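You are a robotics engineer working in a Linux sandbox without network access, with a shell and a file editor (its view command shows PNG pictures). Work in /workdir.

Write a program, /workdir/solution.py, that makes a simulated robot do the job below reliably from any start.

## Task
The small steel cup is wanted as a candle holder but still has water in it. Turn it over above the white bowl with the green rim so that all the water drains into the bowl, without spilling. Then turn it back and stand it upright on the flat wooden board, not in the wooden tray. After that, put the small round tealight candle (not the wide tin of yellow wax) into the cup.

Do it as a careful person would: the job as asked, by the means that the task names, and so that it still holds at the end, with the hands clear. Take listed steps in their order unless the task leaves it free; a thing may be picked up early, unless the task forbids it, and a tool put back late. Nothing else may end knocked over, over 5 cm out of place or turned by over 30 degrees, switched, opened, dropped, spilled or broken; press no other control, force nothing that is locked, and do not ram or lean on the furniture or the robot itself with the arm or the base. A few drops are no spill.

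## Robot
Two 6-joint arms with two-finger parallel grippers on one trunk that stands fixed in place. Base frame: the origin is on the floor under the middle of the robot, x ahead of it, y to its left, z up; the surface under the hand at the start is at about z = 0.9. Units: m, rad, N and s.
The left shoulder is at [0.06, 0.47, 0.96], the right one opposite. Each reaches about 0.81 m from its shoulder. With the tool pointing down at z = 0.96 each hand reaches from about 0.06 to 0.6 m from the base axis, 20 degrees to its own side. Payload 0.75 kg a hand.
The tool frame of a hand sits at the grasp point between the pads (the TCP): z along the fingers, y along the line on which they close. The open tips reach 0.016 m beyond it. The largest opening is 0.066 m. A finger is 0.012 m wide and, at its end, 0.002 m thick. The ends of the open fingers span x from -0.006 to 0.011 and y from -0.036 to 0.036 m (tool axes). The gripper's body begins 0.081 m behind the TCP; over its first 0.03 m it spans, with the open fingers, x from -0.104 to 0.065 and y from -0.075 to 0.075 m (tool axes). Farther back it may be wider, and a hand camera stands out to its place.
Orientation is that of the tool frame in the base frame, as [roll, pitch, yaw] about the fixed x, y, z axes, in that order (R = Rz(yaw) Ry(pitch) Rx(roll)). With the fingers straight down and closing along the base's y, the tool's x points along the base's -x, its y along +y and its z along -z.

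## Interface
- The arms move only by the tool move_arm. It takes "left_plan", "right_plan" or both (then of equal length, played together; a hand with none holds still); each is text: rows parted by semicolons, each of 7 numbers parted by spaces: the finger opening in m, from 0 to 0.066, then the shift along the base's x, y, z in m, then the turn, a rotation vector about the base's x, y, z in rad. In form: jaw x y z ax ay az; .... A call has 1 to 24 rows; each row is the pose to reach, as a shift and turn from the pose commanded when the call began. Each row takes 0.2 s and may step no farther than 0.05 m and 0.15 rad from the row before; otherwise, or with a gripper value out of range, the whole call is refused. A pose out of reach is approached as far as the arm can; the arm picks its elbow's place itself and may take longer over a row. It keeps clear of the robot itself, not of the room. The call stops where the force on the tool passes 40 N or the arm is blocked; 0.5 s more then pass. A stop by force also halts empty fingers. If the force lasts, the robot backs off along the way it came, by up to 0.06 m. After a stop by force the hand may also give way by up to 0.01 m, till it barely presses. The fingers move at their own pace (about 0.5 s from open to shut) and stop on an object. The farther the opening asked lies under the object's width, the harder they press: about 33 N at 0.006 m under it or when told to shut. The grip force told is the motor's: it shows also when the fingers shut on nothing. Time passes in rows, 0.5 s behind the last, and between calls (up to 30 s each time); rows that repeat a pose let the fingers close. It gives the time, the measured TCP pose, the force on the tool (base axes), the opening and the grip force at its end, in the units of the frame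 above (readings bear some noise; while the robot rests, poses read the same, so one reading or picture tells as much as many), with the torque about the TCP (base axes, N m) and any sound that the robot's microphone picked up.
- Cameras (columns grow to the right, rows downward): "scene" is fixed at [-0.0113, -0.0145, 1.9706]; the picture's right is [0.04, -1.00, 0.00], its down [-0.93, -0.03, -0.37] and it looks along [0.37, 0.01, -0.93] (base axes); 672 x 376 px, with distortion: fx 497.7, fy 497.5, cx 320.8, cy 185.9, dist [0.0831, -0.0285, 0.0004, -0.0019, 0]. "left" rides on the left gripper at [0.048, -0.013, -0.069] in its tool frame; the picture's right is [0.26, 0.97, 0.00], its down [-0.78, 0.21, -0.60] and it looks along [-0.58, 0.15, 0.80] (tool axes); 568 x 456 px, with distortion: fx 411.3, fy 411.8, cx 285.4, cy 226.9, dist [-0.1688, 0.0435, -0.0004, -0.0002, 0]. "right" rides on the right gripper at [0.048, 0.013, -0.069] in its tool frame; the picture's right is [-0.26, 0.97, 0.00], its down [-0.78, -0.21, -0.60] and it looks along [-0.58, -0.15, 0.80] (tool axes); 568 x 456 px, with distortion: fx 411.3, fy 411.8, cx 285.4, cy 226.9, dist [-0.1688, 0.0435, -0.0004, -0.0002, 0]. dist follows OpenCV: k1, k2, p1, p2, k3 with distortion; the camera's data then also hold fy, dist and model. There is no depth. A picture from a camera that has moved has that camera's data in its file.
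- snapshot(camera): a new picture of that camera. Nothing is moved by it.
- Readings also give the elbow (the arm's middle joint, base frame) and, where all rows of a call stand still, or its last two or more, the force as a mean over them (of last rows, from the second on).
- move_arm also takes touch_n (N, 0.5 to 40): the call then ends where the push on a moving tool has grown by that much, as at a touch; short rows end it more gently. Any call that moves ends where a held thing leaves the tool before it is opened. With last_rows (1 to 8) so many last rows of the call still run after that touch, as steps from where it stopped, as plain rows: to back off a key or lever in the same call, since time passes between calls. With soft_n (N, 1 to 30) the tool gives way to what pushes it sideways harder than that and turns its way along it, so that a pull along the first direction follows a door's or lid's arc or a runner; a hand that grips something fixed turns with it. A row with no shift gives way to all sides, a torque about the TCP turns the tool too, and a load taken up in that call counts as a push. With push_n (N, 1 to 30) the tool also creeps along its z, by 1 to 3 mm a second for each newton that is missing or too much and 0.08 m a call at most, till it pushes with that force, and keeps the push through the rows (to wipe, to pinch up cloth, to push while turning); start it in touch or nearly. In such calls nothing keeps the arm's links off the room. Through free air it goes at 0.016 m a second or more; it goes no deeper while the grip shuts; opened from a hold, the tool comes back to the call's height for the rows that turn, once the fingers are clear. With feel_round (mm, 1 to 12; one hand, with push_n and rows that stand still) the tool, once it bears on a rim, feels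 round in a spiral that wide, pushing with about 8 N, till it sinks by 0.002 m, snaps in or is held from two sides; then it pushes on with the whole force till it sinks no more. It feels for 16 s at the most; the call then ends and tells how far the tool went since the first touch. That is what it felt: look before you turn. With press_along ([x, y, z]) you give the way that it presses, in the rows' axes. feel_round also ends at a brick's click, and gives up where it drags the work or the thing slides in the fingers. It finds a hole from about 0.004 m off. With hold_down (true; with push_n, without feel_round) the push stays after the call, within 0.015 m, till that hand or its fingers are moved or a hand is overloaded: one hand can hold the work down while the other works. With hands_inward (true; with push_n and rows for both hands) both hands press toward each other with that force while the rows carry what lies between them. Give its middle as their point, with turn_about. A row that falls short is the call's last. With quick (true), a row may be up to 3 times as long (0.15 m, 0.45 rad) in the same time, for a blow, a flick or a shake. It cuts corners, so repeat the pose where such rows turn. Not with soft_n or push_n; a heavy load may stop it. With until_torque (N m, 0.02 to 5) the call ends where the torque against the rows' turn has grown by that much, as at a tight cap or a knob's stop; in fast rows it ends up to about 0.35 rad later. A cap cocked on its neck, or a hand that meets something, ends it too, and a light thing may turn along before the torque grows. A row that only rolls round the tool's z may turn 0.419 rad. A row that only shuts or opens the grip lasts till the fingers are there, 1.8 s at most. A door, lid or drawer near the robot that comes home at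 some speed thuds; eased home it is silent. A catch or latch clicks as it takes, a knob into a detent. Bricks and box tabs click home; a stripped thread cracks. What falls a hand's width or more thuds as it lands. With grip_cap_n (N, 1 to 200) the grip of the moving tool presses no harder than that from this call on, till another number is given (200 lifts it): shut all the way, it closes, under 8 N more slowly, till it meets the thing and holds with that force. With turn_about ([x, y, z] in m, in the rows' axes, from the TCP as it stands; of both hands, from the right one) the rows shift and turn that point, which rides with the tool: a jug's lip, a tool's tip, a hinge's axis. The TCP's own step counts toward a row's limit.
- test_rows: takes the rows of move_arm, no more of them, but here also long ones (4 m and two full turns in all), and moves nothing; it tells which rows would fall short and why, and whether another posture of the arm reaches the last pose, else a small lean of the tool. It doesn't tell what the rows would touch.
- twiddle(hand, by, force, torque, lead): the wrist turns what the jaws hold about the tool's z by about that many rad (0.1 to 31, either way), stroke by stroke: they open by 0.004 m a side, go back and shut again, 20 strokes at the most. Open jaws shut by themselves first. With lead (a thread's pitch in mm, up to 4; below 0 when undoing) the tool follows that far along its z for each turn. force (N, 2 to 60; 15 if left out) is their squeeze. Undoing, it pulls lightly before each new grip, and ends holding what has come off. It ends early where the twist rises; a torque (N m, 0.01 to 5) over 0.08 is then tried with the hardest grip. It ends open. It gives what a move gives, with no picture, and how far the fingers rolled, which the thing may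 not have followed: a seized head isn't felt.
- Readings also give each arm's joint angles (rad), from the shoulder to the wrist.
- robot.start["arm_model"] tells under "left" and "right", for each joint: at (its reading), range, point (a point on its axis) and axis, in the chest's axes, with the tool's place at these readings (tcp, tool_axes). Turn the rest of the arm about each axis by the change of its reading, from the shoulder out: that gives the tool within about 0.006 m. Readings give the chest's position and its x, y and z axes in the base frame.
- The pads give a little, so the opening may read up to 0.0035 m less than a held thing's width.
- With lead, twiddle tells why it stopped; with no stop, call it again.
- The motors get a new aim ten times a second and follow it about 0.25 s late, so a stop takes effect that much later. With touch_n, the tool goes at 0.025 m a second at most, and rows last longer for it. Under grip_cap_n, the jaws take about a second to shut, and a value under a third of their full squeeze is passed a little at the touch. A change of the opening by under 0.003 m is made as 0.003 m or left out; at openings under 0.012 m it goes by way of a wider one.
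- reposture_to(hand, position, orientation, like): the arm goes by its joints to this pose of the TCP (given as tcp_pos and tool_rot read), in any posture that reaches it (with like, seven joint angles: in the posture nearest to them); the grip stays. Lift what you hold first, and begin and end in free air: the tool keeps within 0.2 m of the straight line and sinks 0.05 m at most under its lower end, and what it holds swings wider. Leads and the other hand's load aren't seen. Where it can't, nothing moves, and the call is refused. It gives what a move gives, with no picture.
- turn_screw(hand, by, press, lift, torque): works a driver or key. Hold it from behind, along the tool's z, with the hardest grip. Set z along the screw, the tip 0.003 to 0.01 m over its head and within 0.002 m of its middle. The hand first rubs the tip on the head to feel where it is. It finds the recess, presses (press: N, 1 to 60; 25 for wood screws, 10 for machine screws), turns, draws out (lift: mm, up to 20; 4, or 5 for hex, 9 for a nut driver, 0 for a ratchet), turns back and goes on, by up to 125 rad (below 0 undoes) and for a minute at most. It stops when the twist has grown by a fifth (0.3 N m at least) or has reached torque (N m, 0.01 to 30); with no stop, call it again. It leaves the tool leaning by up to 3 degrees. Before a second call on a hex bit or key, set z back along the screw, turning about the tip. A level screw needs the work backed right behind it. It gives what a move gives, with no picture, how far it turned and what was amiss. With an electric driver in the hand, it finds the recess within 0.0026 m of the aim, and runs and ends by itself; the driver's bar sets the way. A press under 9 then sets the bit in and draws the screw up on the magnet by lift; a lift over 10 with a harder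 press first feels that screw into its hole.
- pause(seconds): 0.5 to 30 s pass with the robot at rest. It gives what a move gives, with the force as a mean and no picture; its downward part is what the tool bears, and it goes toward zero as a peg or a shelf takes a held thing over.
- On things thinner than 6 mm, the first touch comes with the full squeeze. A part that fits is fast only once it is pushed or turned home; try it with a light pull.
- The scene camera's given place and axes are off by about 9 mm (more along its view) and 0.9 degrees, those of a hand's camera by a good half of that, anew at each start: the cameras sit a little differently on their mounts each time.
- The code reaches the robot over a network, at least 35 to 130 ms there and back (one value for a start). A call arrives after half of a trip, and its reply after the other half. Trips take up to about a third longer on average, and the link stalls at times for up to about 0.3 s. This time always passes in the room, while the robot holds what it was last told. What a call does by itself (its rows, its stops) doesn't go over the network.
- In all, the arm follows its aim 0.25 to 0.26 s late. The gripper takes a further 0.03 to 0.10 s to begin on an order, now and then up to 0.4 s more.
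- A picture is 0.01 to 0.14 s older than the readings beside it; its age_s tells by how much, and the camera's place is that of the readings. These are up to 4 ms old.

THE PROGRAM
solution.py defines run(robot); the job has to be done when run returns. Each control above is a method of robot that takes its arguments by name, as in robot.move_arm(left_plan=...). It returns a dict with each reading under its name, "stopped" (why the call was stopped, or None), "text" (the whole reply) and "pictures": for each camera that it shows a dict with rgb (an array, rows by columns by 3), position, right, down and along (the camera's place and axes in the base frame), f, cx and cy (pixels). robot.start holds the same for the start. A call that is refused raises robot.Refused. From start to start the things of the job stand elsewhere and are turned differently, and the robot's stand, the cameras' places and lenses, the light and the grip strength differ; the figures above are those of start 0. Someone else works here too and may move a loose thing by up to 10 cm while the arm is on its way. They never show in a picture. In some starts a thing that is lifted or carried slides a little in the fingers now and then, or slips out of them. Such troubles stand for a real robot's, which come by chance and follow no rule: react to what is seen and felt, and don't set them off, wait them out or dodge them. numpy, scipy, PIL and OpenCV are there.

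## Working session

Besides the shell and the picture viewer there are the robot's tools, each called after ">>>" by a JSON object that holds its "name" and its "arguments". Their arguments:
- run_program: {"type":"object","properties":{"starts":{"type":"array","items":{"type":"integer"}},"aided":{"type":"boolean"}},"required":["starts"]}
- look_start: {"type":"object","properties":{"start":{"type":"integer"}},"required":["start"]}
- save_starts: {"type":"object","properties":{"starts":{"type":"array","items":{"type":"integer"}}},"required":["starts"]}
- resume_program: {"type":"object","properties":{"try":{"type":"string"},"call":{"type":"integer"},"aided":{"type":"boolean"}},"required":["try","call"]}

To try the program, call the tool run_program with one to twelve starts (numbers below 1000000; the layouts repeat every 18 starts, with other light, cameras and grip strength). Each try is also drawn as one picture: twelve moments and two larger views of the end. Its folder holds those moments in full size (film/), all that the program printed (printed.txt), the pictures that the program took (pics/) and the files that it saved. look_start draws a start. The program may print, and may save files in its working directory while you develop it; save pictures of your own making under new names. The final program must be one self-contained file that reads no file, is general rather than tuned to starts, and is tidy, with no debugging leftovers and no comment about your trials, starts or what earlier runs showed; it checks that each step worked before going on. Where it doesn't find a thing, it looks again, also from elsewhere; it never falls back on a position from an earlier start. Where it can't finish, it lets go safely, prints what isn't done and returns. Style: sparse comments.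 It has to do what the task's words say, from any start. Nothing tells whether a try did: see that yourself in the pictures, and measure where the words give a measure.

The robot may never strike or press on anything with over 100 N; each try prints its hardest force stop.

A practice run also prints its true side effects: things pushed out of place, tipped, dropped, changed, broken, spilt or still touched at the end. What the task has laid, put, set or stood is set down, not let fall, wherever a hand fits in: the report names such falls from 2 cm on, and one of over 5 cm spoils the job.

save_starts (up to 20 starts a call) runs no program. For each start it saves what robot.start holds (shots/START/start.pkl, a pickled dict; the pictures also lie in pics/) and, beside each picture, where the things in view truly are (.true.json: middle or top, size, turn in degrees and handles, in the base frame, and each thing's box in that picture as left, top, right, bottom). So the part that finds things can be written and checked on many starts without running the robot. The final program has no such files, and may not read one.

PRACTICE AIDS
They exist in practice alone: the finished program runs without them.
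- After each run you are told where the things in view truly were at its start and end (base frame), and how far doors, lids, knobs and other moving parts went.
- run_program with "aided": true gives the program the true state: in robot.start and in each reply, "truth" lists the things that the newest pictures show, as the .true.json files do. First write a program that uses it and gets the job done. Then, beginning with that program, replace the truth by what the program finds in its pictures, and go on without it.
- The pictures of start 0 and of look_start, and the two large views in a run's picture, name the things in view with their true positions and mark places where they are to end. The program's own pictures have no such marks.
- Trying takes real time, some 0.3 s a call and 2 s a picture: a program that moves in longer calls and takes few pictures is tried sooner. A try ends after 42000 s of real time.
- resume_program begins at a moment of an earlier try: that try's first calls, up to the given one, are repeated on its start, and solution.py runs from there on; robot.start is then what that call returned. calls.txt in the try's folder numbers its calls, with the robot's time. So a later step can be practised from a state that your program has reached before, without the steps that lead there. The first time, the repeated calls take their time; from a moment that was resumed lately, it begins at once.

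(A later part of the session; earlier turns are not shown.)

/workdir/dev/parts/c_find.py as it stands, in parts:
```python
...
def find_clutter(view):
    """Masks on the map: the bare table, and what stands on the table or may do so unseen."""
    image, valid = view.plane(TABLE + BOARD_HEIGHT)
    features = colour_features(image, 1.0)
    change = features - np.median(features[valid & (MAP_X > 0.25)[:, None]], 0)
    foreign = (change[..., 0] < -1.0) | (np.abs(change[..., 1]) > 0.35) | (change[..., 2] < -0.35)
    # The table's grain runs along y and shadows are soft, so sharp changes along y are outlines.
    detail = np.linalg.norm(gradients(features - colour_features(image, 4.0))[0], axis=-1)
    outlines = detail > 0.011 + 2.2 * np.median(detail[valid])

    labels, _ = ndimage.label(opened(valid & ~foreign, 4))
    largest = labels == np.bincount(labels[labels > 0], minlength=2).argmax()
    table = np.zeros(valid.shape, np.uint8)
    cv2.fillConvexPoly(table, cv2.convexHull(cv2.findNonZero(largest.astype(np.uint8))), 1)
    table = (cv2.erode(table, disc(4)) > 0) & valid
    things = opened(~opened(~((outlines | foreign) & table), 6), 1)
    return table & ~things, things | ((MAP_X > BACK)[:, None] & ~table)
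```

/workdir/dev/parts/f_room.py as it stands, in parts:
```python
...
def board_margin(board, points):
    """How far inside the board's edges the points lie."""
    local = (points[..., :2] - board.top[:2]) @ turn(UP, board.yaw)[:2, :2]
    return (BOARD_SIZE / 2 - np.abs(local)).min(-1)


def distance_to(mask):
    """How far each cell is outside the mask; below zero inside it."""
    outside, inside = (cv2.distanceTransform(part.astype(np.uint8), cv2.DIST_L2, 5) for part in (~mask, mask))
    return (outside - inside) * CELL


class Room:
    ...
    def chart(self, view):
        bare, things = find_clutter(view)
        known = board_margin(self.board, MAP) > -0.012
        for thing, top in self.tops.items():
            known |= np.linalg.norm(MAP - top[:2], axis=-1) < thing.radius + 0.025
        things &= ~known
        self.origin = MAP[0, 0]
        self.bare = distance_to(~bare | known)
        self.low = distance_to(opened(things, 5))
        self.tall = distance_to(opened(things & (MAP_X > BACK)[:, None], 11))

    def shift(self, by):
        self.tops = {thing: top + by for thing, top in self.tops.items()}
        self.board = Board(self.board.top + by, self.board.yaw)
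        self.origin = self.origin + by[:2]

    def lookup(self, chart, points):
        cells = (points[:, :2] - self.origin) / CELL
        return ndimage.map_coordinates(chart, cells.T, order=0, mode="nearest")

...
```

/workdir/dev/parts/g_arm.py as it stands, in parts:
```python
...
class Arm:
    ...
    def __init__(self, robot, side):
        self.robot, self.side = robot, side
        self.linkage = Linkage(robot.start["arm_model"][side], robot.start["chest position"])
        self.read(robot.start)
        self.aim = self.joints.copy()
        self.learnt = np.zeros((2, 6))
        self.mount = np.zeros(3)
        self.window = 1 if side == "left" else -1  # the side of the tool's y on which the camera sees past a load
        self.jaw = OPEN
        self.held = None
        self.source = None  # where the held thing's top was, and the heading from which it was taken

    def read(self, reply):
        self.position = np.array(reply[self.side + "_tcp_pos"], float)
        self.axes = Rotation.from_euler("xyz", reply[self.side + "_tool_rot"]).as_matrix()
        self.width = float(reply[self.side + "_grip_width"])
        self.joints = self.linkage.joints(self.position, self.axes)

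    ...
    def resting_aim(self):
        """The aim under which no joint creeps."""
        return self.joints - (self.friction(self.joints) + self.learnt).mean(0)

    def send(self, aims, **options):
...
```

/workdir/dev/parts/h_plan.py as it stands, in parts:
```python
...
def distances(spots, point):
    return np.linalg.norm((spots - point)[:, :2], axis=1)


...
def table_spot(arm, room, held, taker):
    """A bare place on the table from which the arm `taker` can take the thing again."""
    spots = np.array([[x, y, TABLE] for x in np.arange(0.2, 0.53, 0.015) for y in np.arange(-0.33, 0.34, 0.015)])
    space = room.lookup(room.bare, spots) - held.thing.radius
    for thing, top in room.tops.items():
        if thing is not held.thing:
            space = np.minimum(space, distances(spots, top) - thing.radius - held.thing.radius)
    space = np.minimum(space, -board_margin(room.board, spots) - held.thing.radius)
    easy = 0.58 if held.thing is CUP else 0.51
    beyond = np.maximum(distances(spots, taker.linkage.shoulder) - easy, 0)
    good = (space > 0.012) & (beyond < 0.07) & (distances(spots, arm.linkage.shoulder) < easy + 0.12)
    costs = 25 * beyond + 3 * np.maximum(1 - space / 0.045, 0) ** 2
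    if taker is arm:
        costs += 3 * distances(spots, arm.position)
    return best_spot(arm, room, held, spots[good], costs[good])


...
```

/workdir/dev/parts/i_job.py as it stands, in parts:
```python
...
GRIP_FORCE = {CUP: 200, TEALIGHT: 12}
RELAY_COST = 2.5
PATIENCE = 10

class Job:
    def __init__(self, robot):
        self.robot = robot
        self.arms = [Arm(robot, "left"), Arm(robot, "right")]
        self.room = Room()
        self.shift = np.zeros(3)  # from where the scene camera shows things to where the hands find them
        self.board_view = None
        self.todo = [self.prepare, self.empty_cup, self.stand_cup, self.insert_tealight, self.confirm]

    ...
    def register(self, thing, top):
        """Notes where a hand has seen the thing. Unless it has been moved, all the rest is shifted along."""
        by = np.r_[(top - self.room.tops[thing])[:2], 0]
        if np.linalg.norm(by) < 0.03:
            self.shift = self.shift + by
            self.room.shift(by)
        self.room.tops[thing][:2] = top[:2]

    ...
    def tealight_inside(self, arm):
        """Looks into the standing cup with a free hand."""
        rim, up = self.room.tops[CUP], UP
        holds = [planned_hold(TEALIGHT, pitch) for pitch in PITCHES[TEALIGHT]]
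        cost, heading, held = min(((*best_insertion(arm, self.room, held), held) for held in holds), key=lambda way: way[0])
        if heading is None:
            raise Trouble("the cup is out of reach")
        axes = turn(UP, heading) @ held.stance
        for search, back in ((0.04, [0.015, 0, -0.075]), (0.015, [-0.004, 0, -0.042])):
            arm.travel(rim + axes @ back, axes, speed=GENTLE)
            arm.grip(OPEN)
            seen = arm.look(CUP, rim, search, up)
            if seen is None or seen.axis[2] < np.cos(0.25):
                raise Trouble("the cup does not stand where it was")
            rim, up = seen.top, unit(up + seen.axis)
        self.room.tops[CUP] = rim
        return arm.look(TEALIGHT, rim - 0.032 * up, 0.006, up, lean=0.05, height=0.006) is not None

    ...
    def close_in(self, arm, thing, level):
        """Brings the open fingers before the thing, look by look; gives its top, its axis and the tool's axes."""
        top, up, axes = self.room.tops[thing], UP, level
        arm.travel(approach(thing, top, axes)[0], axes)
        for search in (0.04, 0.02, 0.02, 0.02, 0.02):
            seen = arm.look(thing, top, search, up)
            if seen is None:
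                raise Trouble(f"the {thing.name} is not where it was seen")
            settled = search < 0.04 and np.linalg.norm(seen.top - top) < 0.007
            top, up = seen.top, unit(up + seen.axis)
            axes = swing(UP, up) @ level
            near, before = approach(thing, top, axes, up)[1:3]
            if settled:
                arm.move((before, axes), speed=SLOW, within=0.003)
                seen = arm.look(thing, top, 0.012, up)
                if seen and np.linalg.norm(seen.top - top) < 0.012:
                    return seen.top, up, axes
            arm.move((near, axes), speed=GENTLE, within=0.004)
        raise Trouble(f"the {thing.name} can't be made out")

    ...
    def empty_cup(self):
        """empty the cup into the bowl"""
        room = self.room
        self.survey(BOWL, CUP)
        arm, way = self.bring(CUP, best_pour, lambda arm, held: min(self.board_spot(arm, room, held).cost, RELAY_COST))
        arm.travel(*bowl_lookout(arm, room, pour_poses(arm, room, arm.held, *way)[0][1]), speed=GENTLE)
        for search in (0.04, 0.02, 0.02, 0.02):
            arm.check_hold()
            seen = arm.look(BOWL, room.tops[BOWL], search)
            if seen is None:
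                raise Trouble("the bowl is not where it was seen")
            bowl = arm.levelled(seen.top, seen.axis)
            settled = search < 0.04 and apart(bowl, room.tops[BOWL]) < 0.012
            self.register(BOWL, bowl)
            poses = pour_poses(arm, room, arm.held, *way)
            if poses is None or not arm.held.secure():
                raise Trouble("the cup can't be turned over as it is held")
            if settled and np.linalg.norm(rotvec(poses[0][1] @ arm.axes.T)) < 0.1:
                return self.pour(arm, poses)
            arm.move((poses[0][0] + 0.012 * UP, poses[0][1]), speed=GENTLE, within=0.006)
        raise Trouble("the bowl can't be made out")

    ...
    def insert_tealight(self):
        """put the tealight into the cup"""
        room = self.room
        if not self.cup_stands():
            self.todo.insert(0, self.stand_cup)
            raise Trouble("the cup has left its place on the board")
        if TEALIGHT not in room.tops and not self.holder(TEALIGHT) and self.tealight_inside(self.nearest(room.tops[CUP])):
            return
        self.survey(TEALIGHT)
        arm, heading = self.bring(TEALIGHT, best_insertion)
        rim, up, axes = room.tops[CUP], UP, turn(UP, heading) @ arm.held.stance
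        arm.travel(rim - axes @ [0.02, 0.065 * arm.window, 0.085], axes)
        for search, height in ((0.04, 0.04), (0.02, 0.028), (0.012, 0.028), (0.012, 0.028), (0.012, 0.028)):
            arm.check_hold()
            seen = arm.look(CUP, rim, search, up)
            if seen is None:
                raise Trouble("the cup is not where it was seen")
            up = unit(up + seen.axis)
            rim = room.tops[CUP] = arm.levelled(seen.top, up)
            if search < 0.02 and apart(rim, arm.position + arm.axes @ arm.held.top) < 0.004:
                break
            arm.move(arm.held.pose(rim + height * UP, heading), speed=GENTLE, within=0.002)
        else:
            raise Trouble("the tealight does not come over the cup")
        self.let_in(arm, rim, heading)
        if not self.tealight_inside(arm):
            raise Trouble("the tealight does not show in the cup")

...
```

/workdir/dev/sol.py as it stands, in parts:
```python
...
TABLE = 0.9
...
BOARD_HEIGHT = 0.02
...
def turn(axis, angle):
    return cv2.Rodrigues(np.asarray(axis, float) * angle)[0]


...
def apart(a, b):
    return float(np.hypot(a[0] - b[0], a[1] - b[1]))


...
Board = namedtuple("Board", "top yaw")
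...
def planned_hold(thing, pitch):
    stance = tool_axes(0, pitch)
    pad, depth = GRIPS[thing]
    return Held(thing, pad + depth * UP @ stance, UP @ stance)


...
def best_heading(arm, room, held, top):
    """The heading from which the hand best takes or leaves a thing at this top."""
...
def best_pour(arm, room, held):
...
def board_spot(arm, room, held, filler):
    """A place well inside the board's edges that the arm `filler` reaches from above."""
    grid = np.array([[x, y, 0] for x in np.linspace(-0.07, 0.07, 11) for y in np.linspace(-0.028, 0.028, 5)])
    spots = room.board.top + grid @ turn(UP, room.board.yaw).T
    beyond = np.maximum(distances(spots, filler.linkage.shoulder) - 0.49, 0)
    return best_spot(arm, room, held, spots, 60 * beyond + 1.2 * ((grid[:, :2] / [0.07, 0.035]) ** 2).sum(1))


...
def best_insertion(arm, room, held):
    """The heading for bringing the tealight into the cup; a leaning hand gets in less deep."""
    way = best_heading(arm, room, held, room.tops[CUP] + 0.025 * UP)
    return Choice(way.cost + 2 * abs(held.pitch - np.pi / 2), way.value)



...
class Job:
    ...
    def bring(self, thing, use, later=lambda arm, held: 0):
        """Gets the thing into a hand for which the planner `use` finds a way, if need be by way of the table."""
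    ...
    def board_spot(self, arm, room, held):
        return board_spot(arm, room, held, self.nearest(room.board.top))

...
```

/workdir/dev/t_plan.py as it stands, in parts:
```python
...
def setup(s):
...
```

>>> {"name": "run_program", "arguments": {"starts": [11,2], "aided": true}}

```text
start 11: the program ran to its end; ended at 111 s after 93 calls; force stops 0; side effects: none; picture: runs/016_start11/film.png
truly, at the start (base frame, m): steel cup middle [0.362, 0.153, 0.925], turned 11.0 degrees; soup bowl middle [0.491, 0.176, 0.928], turned 4.0 degrees; dry cheese board middle [0.348, -0.115, 0.91], turned 87.0 degrees; tealight middle [0.312, 0.052, 0.91], turned 174.0 degrees; market tray middle [0.4, -0.449, 0.93], turned 90.0 degrees; felt waxing pad middle [0.36, 0.421, 0.925], turned 97.0 degrees; open board wax tin middle [0.59, -0.679, 0.912], turned -90.0 degrees; cider bottle middle [0.66, -0.29, 0.988], turned 92.0 degrees
truly, at the end (base frame, m): steel cup middle [0.344, -0.117, 0.945], turned -32.0 degrees; soup bowl middle [0.491, 0.176, 0.928], turned 4.0 degrees; dry cheese board middle [0.348, -0.115, 0.91], turned 87.0 degrees; tealight middle [0.38, 0.084, 0.91], turned 179.0 degrees; felt waxing pad middle [0.36, 0.421, 0.925], turned 97.0 degrees; market tray middle [0.4, -0.449, 0.93], turned 90.0 degrees; comfrey packet middle [0.48, 0.52, 0.909], turned 86.0 degrees; open board wax tin middle [0.59, -0.679, 0.912], turned -90.0 degrees; cider bottle middle [0.66, -0.29, 0.988], turned 92.0 degrees
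truly, parts that move: soap press lever turns from 0 (shut) to 53 (open) degrees: -0 at the start, -0 to -0 on the way, -0 at the end; bottle capper lever turns from 0 (shut) to 53 (open) degrees: -0 at the start, -0 to -0 on the way, -0 at the end
the tealight is not where it was seen
no hand can get the tealight to its place
no hand can get the tealight to its place
no hand can get the tealight to its place
no hand can get the tealight to its place
no hand can get the tealight to its place
no hand can get the tealight to its place
no hand can get the tealight to its place
no hand can get the tealight to its place
no hand can get the tealight to its place
no hand can get the tealight to its place
Not done: put the tealight into the cup; check the result

start 2: the program ran to its end; ended at 310 s after 223 calls; force stops 0; side effects: none; picture: runs/016_start2/film.png
truly, at the start (base frame, m): steel cup middle [0.456, 0.11, 0.925], turned -87.0 degrees; soup bowl middle [0.502, -0.09, 0.928], turned -87.0 degrees; dry cheese board middle [0.364, -0.321, 0.91], turned 159.0 degrees; tealight middle [0.28, -0.149, 0.91], turned -144.0 degrees; comfrey packet middle [0.48, 0.32, 0.909], turned 86.0 degrees; felt waxing pad middle [0.36, 0.219, 0.925], turned 97.0 degrees; bottle capper lever middle [0.703, -0.32, 1.244], turned to -0.0 degrees (shut 0.0, open 53.0)
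truly, at the end (base frame, m): steel cup middle [0.324, -0.306, 0.945], turned -111.0 degrees; soup bowl middle [0.502, -0.09, 0.928], turned -87.0 degrees; dry cheese board middle [0.364, -0.321, 0.91], turned 159.0 degrees; tealight middle [0.376, -0.166, 0.91], turned -148.0 degrees; market tray middle [0.4, -0.651, 0.93], turned 90.0 degrees; comfrey packet middle [0.48, 0.32, 0.909], turned 86.0 degrees; felt waxing pad middle [0.36, 0.219, 0.925], turned 97.0 degrees; cider bottle middle [0.66, -0.49, 0.988], turned 92.0 degrees; bottle capper lever middle [0.703, -0.32, 1.244], turned to -0.0 degrees (shut 0.0, open 53.0)
truly, parts that move: bottle capper lever turns from 0 (shut) to 53 (open) degrees: -0 at the start, -0 to -0 on the way, -0 at the end; soap press lever turns from 0 (shut) to 53 (open) degrees: -0 at the start, -0 to -0 on the way, -0 at the end
the tealight is not where it was seen
the fingers did not close on the tealight
the fingers did not close on the tealight
the fingers did not close on the tealight
the fingers did not close on the tealight
the fingers did not close on the tealight
the fingers did not close on the tealight
the fingers did not close on the tealight
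the fingers did not close on the tealight
the fingers did not close on the tealight
the fingers did not close on the tealight
Not done: put the tealight into the cup; check the result
```

```bash
cd /workdir/runs; awk '/STEP insert_tealight/{c++} c>=1 && c<=2' 016_start11/log.txt | cut -c1-170 | grep -v likeness; echo; grep -v likeness 016_start2/log.txt | cut -c1-170 | awk '/STEP insert_tealight/{c++} c<=3'
```

```text
[52 76s] STEP insert_tealight
[53 76s] notice (0.03,) board True [ 349. -107.  920.] true [0.348, -0.115, 0.91] tilt 0
[53 76s] notice (0.03,) cup True [ 349. -110.  970.] true [0.344, -0.117, 0.945] tilt 0
[54 76s] notice (0.03,) tealight True [310.  58. 915.] true [0.312, 0.052, 0.91] tilt 0
[54 76s] PICK right tealight pitch 72 slew 0
[54 76s] grip (0.066, 200) w 66.0 at [ 300.3 -470.4 1158.4]
[56 82s] move r to [291.  17. 990.] err [ 1.1  0.7 -0.8] rot 0.6 w 66.0
[57 82s] fit tealight [317.  44. 917.] off [  7.4 -14.    1.5] axis [-0.2  2.5] sup 0.81 shown 1.00 true [0.312, 0.052, 0.91] tilt 0
[58 84s] move r to [311.  32. 960.] err [ 0.7  1.1 -1.1] rot 0.4 w 66.0 within 0.004
[59 84s] fit tealight [306.  60. 930.] off [-11.8  16.4  13. ] axis [-1.3 -1.4] sup 0.50 shown 1.00 true [0.372, 0.08, 0.91] tilt 0
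[59 84s] FAILED
[59 84s] STEP recover
[60 86s] grip (0.066, 200) w 66.0 at [ 300.7  474.4 1168.5]
[62 92s] move r to [ 300. -470. 1160.] err [-1.1 -0.7  5.1] rot 0.5 w 66.0
[62 92s] grip (0.066, 200) w 66.0 at [ 298.9 -470.7 1165.1]
[62 92s] STEP insert_tealight
[63 92s] notice (0.03,) board True [ 349. -107.  920.] true [0.348, -0.115, 0.91] tilt 0
[63 92s] notice (0.03,) cup True [ 349. -110.  970.] true [0.344, -0.117, 0.945] tilt 0
[64 92s] notice (0.03,) tealight False  true [0.38, 0.084, 0.91] tilt 0
[65 92s] notice () tealight True [378.  90. 915.] true [0.38, 0.084, 0.91] tilt 0
[65 92s] FAILED
[65 92s] STEP recover
[66 94s] grip (0.066, 200) w 66.0 at [ 300.9  474.9 1168.8]
[66 94s] grip (0.066, 200) w 66.0 at [ 299.1 -470.8 1165.5]

[0 0s] STEP prepare
[1 1s] move l to [ 300.  470. 1160.] err [ 0.  -0.1  3.4] rot 0.7 w 65.9
[2 1s] calibrate True [-0.4  3.4  2. ]
[3 4s] move r to [ 300. -470. 1160.] err [-0.3 -1.1  6.2] rot 1.1 w 65.9
[4 4s] calibrate True [ 2.7 -7.4 -2.1]
[5 4s] notice (0.03,) board False  true [0.364, -0.321, 0.91] tilt 0
[5 4s] notice (0.03,) bowl False  true [0.502, -0.09, 0.928] tilt 0
[5 4s] notice (0.03,) cup False  true [0.456, 0.11, 0.925] tilt 0
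[5 4s] notice (0.03,) tealight False  true [0.28, -0.149, 0.91] tilt 0
[6 4s] notice () board True [ 334. -324.  920.] true [0.364, -0.321, 0.91] tilt 0
[6 4s] notice () bowl True [476. -92. 955.] true [0.502, -0.09, 0.928] tilt 0
[6 4s] notice () cup True [434. 114. 950.] true [0.456, 0.11, 0.925] tilt 0
[6 4s] notice () tealight True [ 248. -152.  915.] true [0.28, -0.149, 0.91] tilt 0
[7 4s] STEP empty_cup
[8 4s] notice (0.03,) bowl True [476. -92. 955.] true [0.502, -0.09, 0.928] tilt 0
[8 4s] notice (0.03,) cup True [436. 114. 950.] true [0.456, 0.11, 0.925] tilt 0
[8 4s] PICK right cup pitch 45 slew -15
[8 4s] grip (0.066, 200) w 65.9 at [ 299.7 -471.1 1166.2]
[10 17s] move r to [386.  69. 996.] err [ -3.9  -6.7 -15.2] rot 2.0 w 65.9
[11 17s] fit cup [463.  98. 947.] off [ 26.7 -15.7  -3.3] axis [0.1 1.2] sup 0.87 shown 1.00 true [0.456, 0.11, 0.925] tilt 0
[13 20s] move r to [435.  74. 967.] err [ 0.   0.8 -0.9] rot 0.3 w 65.9 within 0.004
[14 20s] fit cup [463. 101. 947.] off [0.5 2.7 0.7] axis [1.3 0.9] sup 0.88 shown 0.88 true [0.456, 0.11, 0.925] tilt 0
[15 23s] move r to [446.  85. 931.] err [-1.5  0.3 -1.2] rot 0.6 w 65.9 within 0.003
[16 23s] fit cup [464. 102. 947.] off [ 1.   0.5 -0.1] axis [1.9 0.6] sup 0.83 shown 1.00 true [0.456, 0.11, 0.925] tilt 0
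[16 23s] register [0. 0. 0.]
[20 28s] move r to [465. 102. 931.] err [ 0.1 -0.9 -3.7] rot 0.4 w 65.9 within 0.002
[21 29s] grip (0, 200) w 52.2 at [464.3 100.4 927. ]
[22 31s] move r to [464. 100. 952.] err [-0.9 -2.3  2.6] rot 0.3 w 52.2
[23 31s] fit cup [463.  98. 976.] off [-0.3 -1.   1.1] axis [2.3 0. ] sup 0.86 shown 0.64 true [0.456, 0.106, 0.953] tilt 1
[23 31s] check_hold top [-14.7   0.3 -15.5] pitch 45 w 52.2 secure True
[24 37s] move r to [ 388.  -54. 1040.] err [1.2 1.6 1.2] rot 0.5 w 50.0
[25 37s] fit cup [ 387.  -53. 1064.] off [-0.8 -0.3  1.6] axis [ 4.3 -0.9] sup 0.91 shown 0.62 true [0.378, -0.043, 1.041] tilt 4
[25 37s] check_hold top [-15.2   0.3 -17.2] pitch 45 w 50.0 secure True
[26 37s] fit bowl [ 504. -106.  951.] off [ 27.8 -13.7  -3.9] axis [ 0.5 -0.5] sup 0.90 shown 0.51 true [0.502, -0.09, 0.928] tilt 0
[26 37s] register [0. 0. 0.]
[27 41s] move r to [ 502. -117. 1008.] err [ 2.1  1.8 -0.3] rot 0.4 w 50.0 within 0.006
[28 41s] fit cup [ 502. -116. 1031.] off [-0.3 -0.1 -0.2] axis [ 4.  -0.8] sup 0.93 shown 0.61 true [0.495, -0.107, 1.009] tilt 4
[28 41s] check_hold top [-14.9   0.4 -17.2] pitch 45 w 50.0 secure True
[29 41s] fit bowl [506. -98. 951.] off [ 1.   8.3 -3.8] axis [1.2 0.7] sup 0.95 shown 0.26 true [0.502, -0.09, 0.928] tilt 0
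[29 41s] register [2.2 9.  0. ]
[33 52s] fit cup [ 485.  -73. 1125.] off [ -9.7   6.6 -11.4] axis [-9.3 16.5] sup 0.79 shown 0.36 true [0.488, -0.071, 1.147] tilt 165
[33 52s] fit cup [ 469.  -64. 1139.] off [-12.6  15.4   2.4] axis [-39.6  23.9] sup 0.42 shown 0.61 true [0.488, -0.071, 1.147] tilt 165
[33 52s] fit cup [ 476.  -75. 1138.] off [-12.4   4.4   7.1] axis [-27.1  21.9] sup 0.43 shown 0.54 true [0.488, -0.071, 1.147] tilt 165
[33 52s] fit cup [ 492.  -74. 1126.] off [-3.7  5.5 -1.8] axis [-5.3 16.2] sup 0.93 shown 0.50 true [0.488, -0.071, 1.147] tilt 165
[33 52s] fit cup [ 493.  -75. 1127.] off [-9.9  6.2 -0.5] axis [-2.3 16. ] sup 0.85 shown 0.53 true [0.488, -0.071, 1.147] tilt 165
[33 52s] fit cup [ 495.  -85. 1133.] off [-15.3  -2.5   4.4] axis [18.9  3.4] sup 0.44 shown 0.62 true [0.488, -0.071, 1.147] tilt 165
[33 52s] check_hold top [-21.7  -1.6 -26.7] pitch 39 w 46.1 secure False
[36 63s] STEP stand_cup
[37 63s] fit cup [ 506. -116. 1028.] off [0.1 2.2 0.8] axis [7.1 3.5] sup 0.95 shown 0.39 true [0.496, -0.11, 1.007] tilt 7
[37 63s] check_hold top [-23.    0.3 -26.6] pitch 39 w 45.7 secure False
[38 63s] notice (0.03,) board True [ 336. -315.  920.] true [0.364, -0.321, 0.91] tilt 0
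[39 68s] move r to [ 342. -315. 1020.] err [ 1.4 -0.8 13.2] rot 1.7 w 45.4
[40 68s] fit cup [ 342. -322. 1058.] off [ 5.2 -5.6 -9.8] axis [11.8  5. ] sup 0.52 shown 0.68 true [0.33, -0.306, 1.045] tilt 4
[40 68s] fit cup [ 328. -324. 1053.] off [11.6 -8.1  3.2] axis [-36.4  -2.8] sup 0.41 shown 0.64 true [0.33, -0.306, 1.045] tilt 4
[40 68s] fit cup [ 312. -327. 1065.] off [-14.3 -10.5   8.8] axis [-20.   -3.3] sup 0.53 shown 0.56 true [0.33, -0.306, 1.045] tilt 4
[40 68s] fit cup [ 343. -330. 1059.] off [  5.8 -13.5  -1.5] axis [ 2.  -0.1] sup 0.44 shown 0.77 true [0.33, -0.306, 1.045] tilt 4
[40 68s] fit cup [ 342. -305. 1064.] off [-6.4 11.4  3.6] axis [15.6 -1.3] sup 0.64 shown 0.70 true [0.33, -0.306, 1.045] tilt 4
[40 68s] fit cup [ 334. -302. 1057.] off [-25.5  14.7  -0.2] axis [27.1 -2.2] sup 0.56 shown 0.54 true [0.33, -0.306, 1.045] tilt 4
[40 68s] check_hold top [-23.    0.3 -26.6] pitch 39 w 45.4 secure False
[41 73s] move r to [ 342. -315.  953.] err [-1.   0.1 -0.5] rot 0.6 w 45.4 within 0.004
[43 73s] fit cup [ 335. -315.  988.] off [0.1 0.4 0.6] axis [ 4.8 -0.3] sup 0.93 shown 0.37 true [0.325, -0.306, 0.961] tilt 6
[43 73s] check_hold top [-23.6   0.7 -26.9] pitch 39 w 45.4 secure False
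[47 78s] lower True z 940.4 bottom 925.5
[48 80s] grip (0.066, 200) w 65.9 at [ 343.5 -315.6  940.5]
[49 82s] move r to [ 298. -315. 1000.] err [-1.4 -1.8  2.3] rot 0.8 w 65.9
[50 82s] fit cup [ 331. -318.  970.] off [-5.7 -2.8 -5.1] axis [-1.8  0.6] sup 0.87 shown 0.71 true [0.324, -0.306, 0.945] tilt 0
[51 87s] move r to [ 300. -470. 1160.] err [ 5.4 -1.  -1.2] rot 1.2 w 65.9
[52 87s] notice (0.03,) board True [ 336. -315.  920.] true [0.364, -0.321, 0.91] tilt 0
[52 87s] notice (0.03,) cup False  true [0.324, -0.306, 0.945] tilt 0
[53 87s] notice () cup True [ 296. -301.  970.] true [0.324, -0.306, 0.945] tilt 0
[53 87s] STEP insert_tealight
[54 87s] notice (0.03,) board True [ 336. -315.  920.] true [0.364, -0.321, 0.91] tilt 0
[54 87s] notice (0.03,) cup True [ 296. -301.  970.] true [0.324, -0.306, 0.945] tilt 0
[55 87s] notice (0.03,) tealight True [ 250. -142.  915.] true [0.28, -0.149, 0.91] tilt 0
[55 87s] PICK right tealight pitch 90 slew 0
[55 87s] grip (0.066, 200) w 65.9 at [ 305.4 -471.  1158.8]
[56 92s] move r to [ 240. -159. 1000.] err [-0.1 -3.7  5.6] rot 1.1 w 65.9
[57 92s] fit tealight [ 281. -157.  919.] off [ 30.8 -15.4   3.5] axis [1.5 0.7] sup 0.86 shown 1.00 true [0.28, -0.149, 0.91] tilt 0
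[59 95s] move r to [ 281. -157.  963.] err [-1.9 -0.7 -3. ] rot 0.7 w 65.9 within 0.004
[60 95s] fit tealight [ 284. -159.  920.] off [ 3.1 -1.6  1.9] axis [-1.3  0.4] sup 0.54 shown 1.00 true [0.377, -0.167, 0.91] tilt 0
[60 95s] FAILED
[60 95s] STEP recover
[61 97s] grip (0.066, 200) w 65.9 at [ 297.3  470.3 1164.7]
[62 101s] move r to [ 300. -470. 1160.] err [ 3.6 -3.8  2.8] rot 0.5 w 65.9
[62 101s] grip (0.066, 200) w 65.9 at [ 303.6 -473.8 1162.8]
[62 101s] STEP insert_tealight
[63 101s] notice (0.03,) board True [ 336. -315.  920.] true [0.364, -0.321, 0.91] tilt 0
[63 101s] notice (0.03,) cup True [ 296. -301.  970.] true [0.324, -0.306, 0.945] tilt 0
[64 101s] notice (0.03,) tealight False  true [0.377, -0.167, 0.91] tilt 0
[65 101s] notice () tealight True [ 348. -162.  915.] true [0.377, -0.167, 0.91] tilt 0
[65 101s] PICK right tealight pitch 90 slew 0
[65 101s] grip (0.066, 200) w 65.9 at [ 303.6 -473.8 1162.8]
[66 106s] move r to [ 334. -177. 1000.] err [-1.  -1.1  2.6] rot 0.8 w 65.9
[67 106s] fit tealight [ 377. -173.  917.] off [ 28.6 -11.3   1.8] axis [1.2 1.1] sup 0.81 shown 1.00 true [0.377, -0.167, 0.91] tilt 0
[71 110s] move r to [ 377. -173.  962.] err [ 0.9 -1.  -1.7] rot 0.1 w 65.9 within 0.004
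[72 110s] fit tealight [ 376. -173.  921.] off [-1.   0.1  4.1] axis [0.8 0.2] sup 0.81 shown 1.00 true [0.377, -0.167, 0.91] tilt 0
[73 112s] move r to [ 379. -170.  942.] err [ 0.3  0.3 -0. ] rot 0.5 w 65.9 within 0.003
[74 112s] fit tealight [ 377. -172.  921.] off [1.2 1.3 0.3] axis [2.7 2.1] sup 0.81 shown 1.00 true [0.377, -0.167, 0.91] tilt 0
[74 112s] register [2.2 9.  0. ]
[75 114s] move r to [ 380. -169.  928.] err [0.3 0.4 0.2] rot 0.1 w 65.9 within 0.002
[76 115s] grip (0, 12) w 56.2 at [ 379.3 -168.3  927.6]
[77 116s] grip (0.066, 200) w 65.9 at [ 379.3 -168.4  927.6]
[77 116s] FAILED
[77 116s] STEP recover
[78 118s] grip (0.066, 200) w 65.9 at [ 297.2  470.3 1164.8]
[79 122s] move r to [ 300. -470. 1160.] err [ 4.1 -2.8  1.5] rot 0.6 w 65.9
[79 122s] grip (0.066, 200) w 65.9 at [ 304.1 -472.8 1161.5]
[79 122s] STEP insert_tealight
[80 122s] notice (0.03,) board True [ 336. -315.  920.] true [0.364, -0.321, 0.91] tilt 0
[80 122s] notice (0.03,) cup True [ 296. -301.  970.] true [0.324, -0.306, 0.945] tilt 0
[81 122s] notice (0.03,) tealight False  true [0.377, -0.167, 0.91] tilt 0
[82 122s] notice () tealight True [ 348. -162.  915.] true [0.377, -0.167, 0.91] tilt 0
[82 122s] PICK right tealight pitch 90 slew 0
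[82 122s] grip (0.066, 200) w 65.9 at [ 304.1 -472.8 1161.5]
[83 127s] move r to [ 334. -177. 1000.] err [-0.4  0.9  2.2] rot 0.3 w 65.9
[84 127s] fit tealight [ 376. -174.  917.] off [ 28.1 -11.7   2.3] axis [ 1.6 -0.3] sup 0.78 shown 1.00 true [0.377, -0.167, 0.91] tilt 0
[86 130s] move r to [ 377. -174.  962.] err [ 2.   1.9 -0.9] rot 0.3 w 65.9 within 0.004
[87 130s] fit tealight [ 376. -172.  921.] off [-0.1  1.3  4.2] axis [2.  1.1] sup 0.82 shown 1.00 true [0.377, -0.167, 0.91] tilt 0
[91 134s] move r to [ 380. -169.  942.] err [0.3 0.  0.4] rot 0.2 w 65.9 within 0.003
[92 134s] fit tealight [ 377. -172.  922.] off [0.7 0.4 0.1] axis [2.6 2. ] sup 0.82 shown 1.00 true [0.377, -0.167, 0.91] tilt 0
[92 134s] register [2.2 9.  0. ]
[93 136s] move r to [ 380. -169.  928.] err [-0.6  0.3  0.8] rot 0.2 w 65.9 within 0.002
[94 138s] grip (0, 12) w 48.2 at [ 378.4 -168.5  928.5]
[95 139s] grip (0.066, 200) w 65.9 at [ 378.3 -168.1  928.6]
[95 139s] FAILED
[95 139s] STEP recover
[96 140s] grip (0.066, 200) w 65.9 at [ 297.1  470.2 1164.9]
[97 145s] move r to [ 300. -470. 1160.] err [ 3.2 -3.6  4.6] rot 0.8 w 65.9
[97 145s] grip (0.066, 200) w 65.9 at [ 303.2 -473.6 1164.6]
```

```bash
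cd /workdir/dev; cat > ed.py <<'E'
def sub(path, old, new, n=1):
    path='/workdir/dev/'+path
    s=open(path).read(); assert s.count(old)==n,(path,old[:70],s.count(old)); open(path,'w').write(s.replace(old,new))
E
python3 - <<'E'
from ed import sub
sub('parts/g_arm.py','''        self.held = None
        if opening != self.jaw or abs(opening - self.width) > 0.003:
            self.jaw = opening
            self.send([self.resting_aim()], grip_cap_n=force)
''','''        self.held = None
        if opening != self.jaw or abs(opening - self.width) > 0.003:
            if np.abs(self.resting_aim() - self.aim).max() > 0.003:
                self.send([self.resting_aim()])
            self.jaw = opening
            self.send([self.aim], grip_cap_n=force)
''')
sub('parts/c_find.py','''"""Masks on the map: the bare table, and what stands on the table or may do so unseen."""''','''"""Masks on the map: the table, and what stands on it or may do so unseen."""''')
sub('parts/c_find.py','return table & ~things, things |','return table, things |')
sub('parts/f_room.py','bare, things = find_clutter(view)','table, things = find_clutter(view)')
sub('parts/f_room.py','self.bare = distance_to(~bare | known)','self.bare = distance_to(~table | things)')
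sub('parts/h_plan.py','''    """A bare place on the table from which the arm `taker` can take the thing again."""
    spots = np.array([[x, y, TABLE] for x in np.arange(0.2, 0.53, 0.015) for y in np.arange(-0.33, 0.34, 0.015)])
    space = room.lookup(room.bare, spots) - held.thing.radius
    for thing, top in room.tops.items():
        if thing is not held.thing:
            space = np.minimum(space, distances(spots, top) - thing.radius - held.thing.radius)
    space = np.minimum(space, -board_margin(room.board, spots) - held.thing.radius)
''','''    """A bare place on the table or the board from which the arm `taker` can take the thing again."""
    spots = np.array([[x, y, TABLE] for x in np.arange(0.2, 0.53, 0.015) for y in np.arange(-0.42, 0.43, 0.015)])
    margin = board_margin(room.board, spots)
    spots[margin > 0, 2] += BOARD_HEIGHT
    space = np.where(margin > 0, margin, np.minimum(room.lookup(room.bare, spots), -margin))
    for thing, top in room.tops.items():
        if thing is not held.thing:
            space = np.minimum(space, distances(spots, top) - thing.radius)
    space -= held.thing.radius
''')
sub('parts/i_job.py','''        self.board_view = None
        self.todo''','''        self.doubt = np.zeros(3)  # a further shift, large and so far seen only once
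        self.board_view = None
        self.todo''')
sub('parts/i_job.py','''        """Notes where a hand has seen the thing. Unless it has been moved, all the rest is shifted along."""
        by = np.r_[(top - self.room.tops[thing])[:2], 0]
        if np.linalg.norm(by) < 0.03:
            self.shift = self.shift + by
            self.room.shift(by)
''','''        """Notes where a hand has seen the thing. Unless it may have been moved, all the rest is shifted along."""
        by = np.r_[(top - self.room.tops[thing])[:2], 0]
        if np.linalg.norm(by) < 0.028 or apart(by, self.doubt) < 0.018:
            self.shift, self.doubt = self.shift + by, np.zeros(3)
            self.room.shift(by)
        else:
            self.doubt = by
''')
sub('parts/i_job.py','for search, back in ((0.04, ','for search, back in ((WIDE, ')
sub('parts/i_job.py','for search in (0.04, 0.02, 0.02, 0.02, 0.02):','for search in (WIDE, 0.02, 0.02, 0.02, 0.02):')
sub('parts/i_job.py','for search in (0.04, 0.02, 0.02, 0.02):','for search in (WIDE, 0.02, 0.02, 0.02):')
sub('parts/i_job.py','settled = search < 0.04 and','settled = search < WIDE and',2)
sub('parts/i_job.py','for search, height in ((0.04, 0.04)','for search, height in ((WIDE, 0.04)')
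sub('parts/i_job.py','''RELAY_COST = 2.5
''','''WIDE = 0.055  # how far a hand may find a thing from where the scene camera showed it
RELAY_COST = 2.5
''')
E
./build.sh; cat t_plan.py | head -30; cat t_choice.py
```

```text
from t_scene import *
class Rb: pass
def setup(s):
    d=pickle.load(open(f'/workdir/shots/{s}/start.pkl','rb'));T={t['name']:t for t in json.load(open(f'/workdir/shots/{s}/pics/000_scene.true.json'))['things']}
    rb=Rb();rb.start=d;arms=[S.Arm(rb,'left'),S.Arm(rb,'right')];v=S.View(d['pictures']['scene'])
    for a in arms:a.hide_from(v)
    r=S.Room()
    for n,th in N.items():
        F=[p for p in S.find_round(v,th) if S.apart(p,T[n]['centre'])<0.04]
        r.tops[th]=F[0] if F else np.r_[T[n]['centre'][:2],0.9+th.height]
    b=T['dry cheese board'];r.board=S.find_board(v) or S.Board(np.r_[b['centre'][:2],0.92],np.radians(b['yaw']));r.chart(v)
    r.shift(np.r_[(np.array(T['soup bowl']['centre'])-r.tops[S.BOWL])[:2],0])
    return arms,r
if __name__=='__main__':
  for s in range(18):
    arms,r=setup(s);t0=time.time()
    for a in arms:
        line=''
        for p in(45,50,60):
            h=S.planned_hold(S.CUP,np.radians(p));g=S.best_heading(a,r,h,r.tops[S.CUP])
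            if g.cost==np.inf: continue
            po=S.best_pour(a,r,h);b=S.board_spot(a,r,h,arms[1]);re=S.table_spot(a,r,h,arms[a is arms[0]])
            line+=f' {p}: g{g.cost:.1f} p{po.cost:.1f} b{b.cost:.1f} r{re.cost:.1f} |'
        if line:print(s,a.side[0],line,round(time.time()-t0))
from t_plan import *
class Stop(Exception): pass
def choice(s,thing=S.CUP):
    arms,r=setup(s);j=S.Job.__new__(S.Job);j.arms=arms;j.room=r;j.todo=[]
    for a in arms:a.park=lambda sp:False
    out=[]
    def pick(*a): out.extend(a);raise Stop
    j.pick=pick
    try:
        if thing is S.CUP: j.bring(S.CUP,S.best_pour,lambda arm,held:min(j.board_spot(arm,r,held).cost,S.RELAY_COST))
        else:
            r.tops[S.CUP]=r.board.top+[0,0,0.05];j.bring(S.TEALIGHT,S.best_insertion)
    except Stop: pass
    return j,out
if __name__=='__main__':
  for s in range(18):
    t0=time.time();j,(arm,th,stance,hd)=choice(s);r=j.room;dt=time.time()-t0
    T={t['name']:t for t in json.load(open(f'/workdir/shots/{s}/pics/000_scene.true.json'))['things']}
    p=np.arcsin(-stance[2,2]);h=S.planned_hold(S.CUP,p);top=np.r_[T['steel cup']['centre'][:2],0.95];pos,ax=h.pose(top,hd)
    P=np.concatenate([arm.points(q,ax,S.OPEN) for q in S.approach(S.CUP,top,ax)[1:]])
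    cl={}
    for n,t in T.items():
        if n=='steel cup' or 'size' not in t or 'centre' not in t: continue
        L=np.abs((P-t['centre'])@S.turn(S.UP,np.radians(t['yaw'])));hs=np.array(t['size'])/2
        if 'pad' in n or 'bowl' in n: d=np.maximum(np.hypot(L[:,0],L[:,1])-hs[1],L[:,2]-hs[2])
        else: d=(L-hs).max(1)
        cl[n]=d.min()
    print(s,arm.side[0],f'pitch {np.degrees(p):.0f} slew {np.degrees(hd-arm.linkage.heading(top)):.0f} g {S.best_heading(arm,r,h,r.tops[S.CUP]).cost:.1f} pour {S.best_pour(arm,r,h).cost:.1f} b {j.board_spot(arm,r,h).cost:.1f} t {dt:.0f}',[(n[:9],round(d*1000)) for n,d in cl.items() if d<0.03], T.get('felt waxing pad',{}).get('size') if s==0 else '')
```

```bash
cd /workdir/dev; nproc; cat > t_moved.py <<'E'
from t_plan import *
import copy,sys
from multiprocessing import Pool
def simulate(arms,r):
    j=S.Job.__new__(S.Job);j.arms=arms;j.room=r;j.todo=[];log=[]
    for a in arms:a.park=lambda sp:False;a.held=None
    def pick(arm,th,stance,hd):
        p=np.arcsin(-stance[2,2]);arm.held=S.planned_hold(th,p);c=S.best_heading(arm,r,arm.held,r.tops[th]).cost
        arm.source=(r.tops.pop(th),hd);arm.position=arm.source[0];log.append(f'{arm.side[0]}{np.degrees(p):.0f}({c:.1f})')
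    def down(arm,top,hd): r.tops[arm.held.thing]=top;arm.held=None;log.append('down')
    j.pick=pick;j.set_down=down
    try:
        arm,way=j.bring(S.CUP,S.best_pour,lambda arm,held:min(j.board_spot(arm,r,held).cost,S.RELAY_COST));log.append(f'POUR({S.best_pour(arm,r,arm.held).cost:.1f})')
        arm,spot=j.bring(S.CUP,j.board_spot);down(arm,*spot);log.append('BOARD')
        arm,h=j.bring(S.TEALIGHT,S.best_insertion);log.append(f'IN({S.best_insertion(arm,r,arm.held).cost:.1f})')
        return True,log
    except S.Trouble as t: return False,log+[str(t)]
def one(s):
    arms,r0=setup(s);rng=np.random.default_rng(s);out=[]
    for which in [None]+[S.CUP,S.BOWL,S.TEALIGHT,S.TEALIGHT,S.Board]*int(sys.argv[1]):
        for _ in range(300):
            r=copy.copy(r0);r.tops={k:v.copy() for k,v in r0.tops.items()};a=rng.uniform(0,6.3);d=rng.uniform(.05,.1)*np.array([np.cos(a),np.sin(a),0])
            if which is None:break
            if which is S.Board:
                r.board=S.Board(r.board.top+d,r.board.yaw);g=np.array([[x,y,0] for x in(-.11,0,.11) for y in(-.07,0,.07)])@S.turn(S.UP,r.board.yaw).T+r.board.top
                ok=r.lookup(r.bare,g).min()>-0.005 and all(S.board_margin(r.board,v)<-k.radius for k,v in r.tops.items())
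            else:
                p=r.tops[which]=r.tops[which]+d
                ok=r.lookup(r.bare,p[None])[0]>which.foot-0.005 and S.board_margin(r.board,p)<-which.foot and all(S.apart(p,v)>k.radius+which.radius+0.01 for k,v in r.tops.items() if k is not which)
            if ok:break
        else: continue
        at=(r.board.top if which is S.Board else r.tops.get(which,d*0))[:2].round(3)
        good,log=simulate(arms,r);out.append((s,getattr(which,'name',which and 'board'),at,good,' '.join(log)))
    return out
if __name__=='__main__':
    res=sum(Pool(4).map(one,range(18)),[])
    import re
    for x in res:
        hi=max([float(c) for c in re.findall(r'\(([-\d.]+)\)',x[4])]+[0])
        if not x[3] or x[1] is None or hi>3.5: print(*x)
    print(sum(x[3] for x in res),len(res))
E
time OMP_NUM_THREADS=1 timeout 570 python3 t_moved.py 1
```

```text
2
0 None [-0. -0.] True l50(0.3) POUR(0.0) down r68(1.6) down BOARD r90(0.6) IN(1.2)
1 None [-0. -0.] True l45(0.1) POUR(0.0) down BOARD r90(0.0) IN(1.2)
2 None [-0.  0.] True r45(1.0) POUR(0.0) down BOARD r90(0.0) IN(1.2)
3 None [0. 0.] True l45(1.5) POUR(0.1) down BOARD r80(0.0) IN(1.6)
4 None [ 0. -0.] False r50(0.0) down r50(0.0) down r50(0.0) down no way for the cup was found
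4 cup [0.34 0.14] False r50(0.0) down r50(0.0) down r50(0.0) down no way for the cup was found
4 bowl [0.48 0.03] True r45(0.0) POUR(0.3) down BOARD r72(6.6) IN(2.0)
4 tealight [ 0.53 -0.15] False r50(0.0) down r50(0.0) down r50(0.0) down no way for the cup was found
4 tealight [ 0.43 -0.06] False r50(0.0) down r50(0.0) down r50(0.0) down no way for the cup was found
4 board [ 0.41 -0.26] False r50(0.0) down r50(0.0) down r50(0.0) down no way for the cup was found
5 None [ 0. -0.] True l60(2.9) POUR(0.2) down BOARD r80(0.0) IN(1.6)
5 bowl [0.58 0.11] True l55(3.6) POUR(0.5) down BOARD r80(0.0) IN(1.6)
5 board [ 0.39 -0.15] True l55(3.6) POUR(0.0) down BOARD r80(0.0) IN(1.6)
6 None [-0. -0.] True l60(0.4) down r55(0.1) POUR(0.1) down BOARD r80(0.2) IN(1.6)
7 None [-0. -0.] True l45(0.1) POUR(0.0) down BOARD r72(0.3) IN(2.0)
8 None [-0.  0.] False r55(0.0) down r55(0.0) down r55(0.0) down no way for the cup was found
8 cup [0.34 0.16] False r45(0.0) down r45(0.0) down r45(0.0) down no way for the cup was found
8 bowl [ 0.58 -0.02] False no hand can get the cup to its place
8 tealight [ 0.3  -0.11] False r55(0.0) down r55(0.0) down r55(0.0) down no way for the cup was found
8 tealight [ 0.43 -0.09] False r55(0.0) down r55(0.0) down r55(0.0) down no way for the cup was found
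9 None [ 0. -0.] True l55(0.1) POUR(0.0) down BOARD l72(0.0) down r90(0.6) IN(1.2)
10 None [ 0. -0.] True l45(0.1) POUR(0.0) down BOARD r72(0.1) IN(2.0)
11 None [0. 0.] True l55(0.1) POUR(0.0) down BOARD r80(0.3) IN(1.6)
11 bowl [0.54 0.2 ] True l45(0.1) POUR(8.9) down BOARD r80(0.3) IN(1.6)
12 None [-0.  0.] True l45(0.3) POUR(-0.0) down BOARD l80(0.0) down r90(0.0) IN(1.2)
13 None [ 0. -0.] True l45(0.7) POUR(0.0) down BOARD r90(0.0) IN(1.2)
14 None [ 0. -0.] True l45(1.0) POUR(0.0) down BOARD r72(0.9) IN(2.0)
15 None [-0. -0.] True l45(0.1) POUR(0.4) down BOARD r80(0.1) IN(1.6)
16 None [-0. -0.] True l45(0.1) POUR(0.0) down BOARD r90(0.0) IN(1.2)
17 None [ 0. -0.] True l68(1.9) POUR(0.3) down r68(0.0) down BOARD r90(0.0) IN(1.2)
96 106
real	4m52.885s
user	9m4.648s
sys	0m2.236s
```

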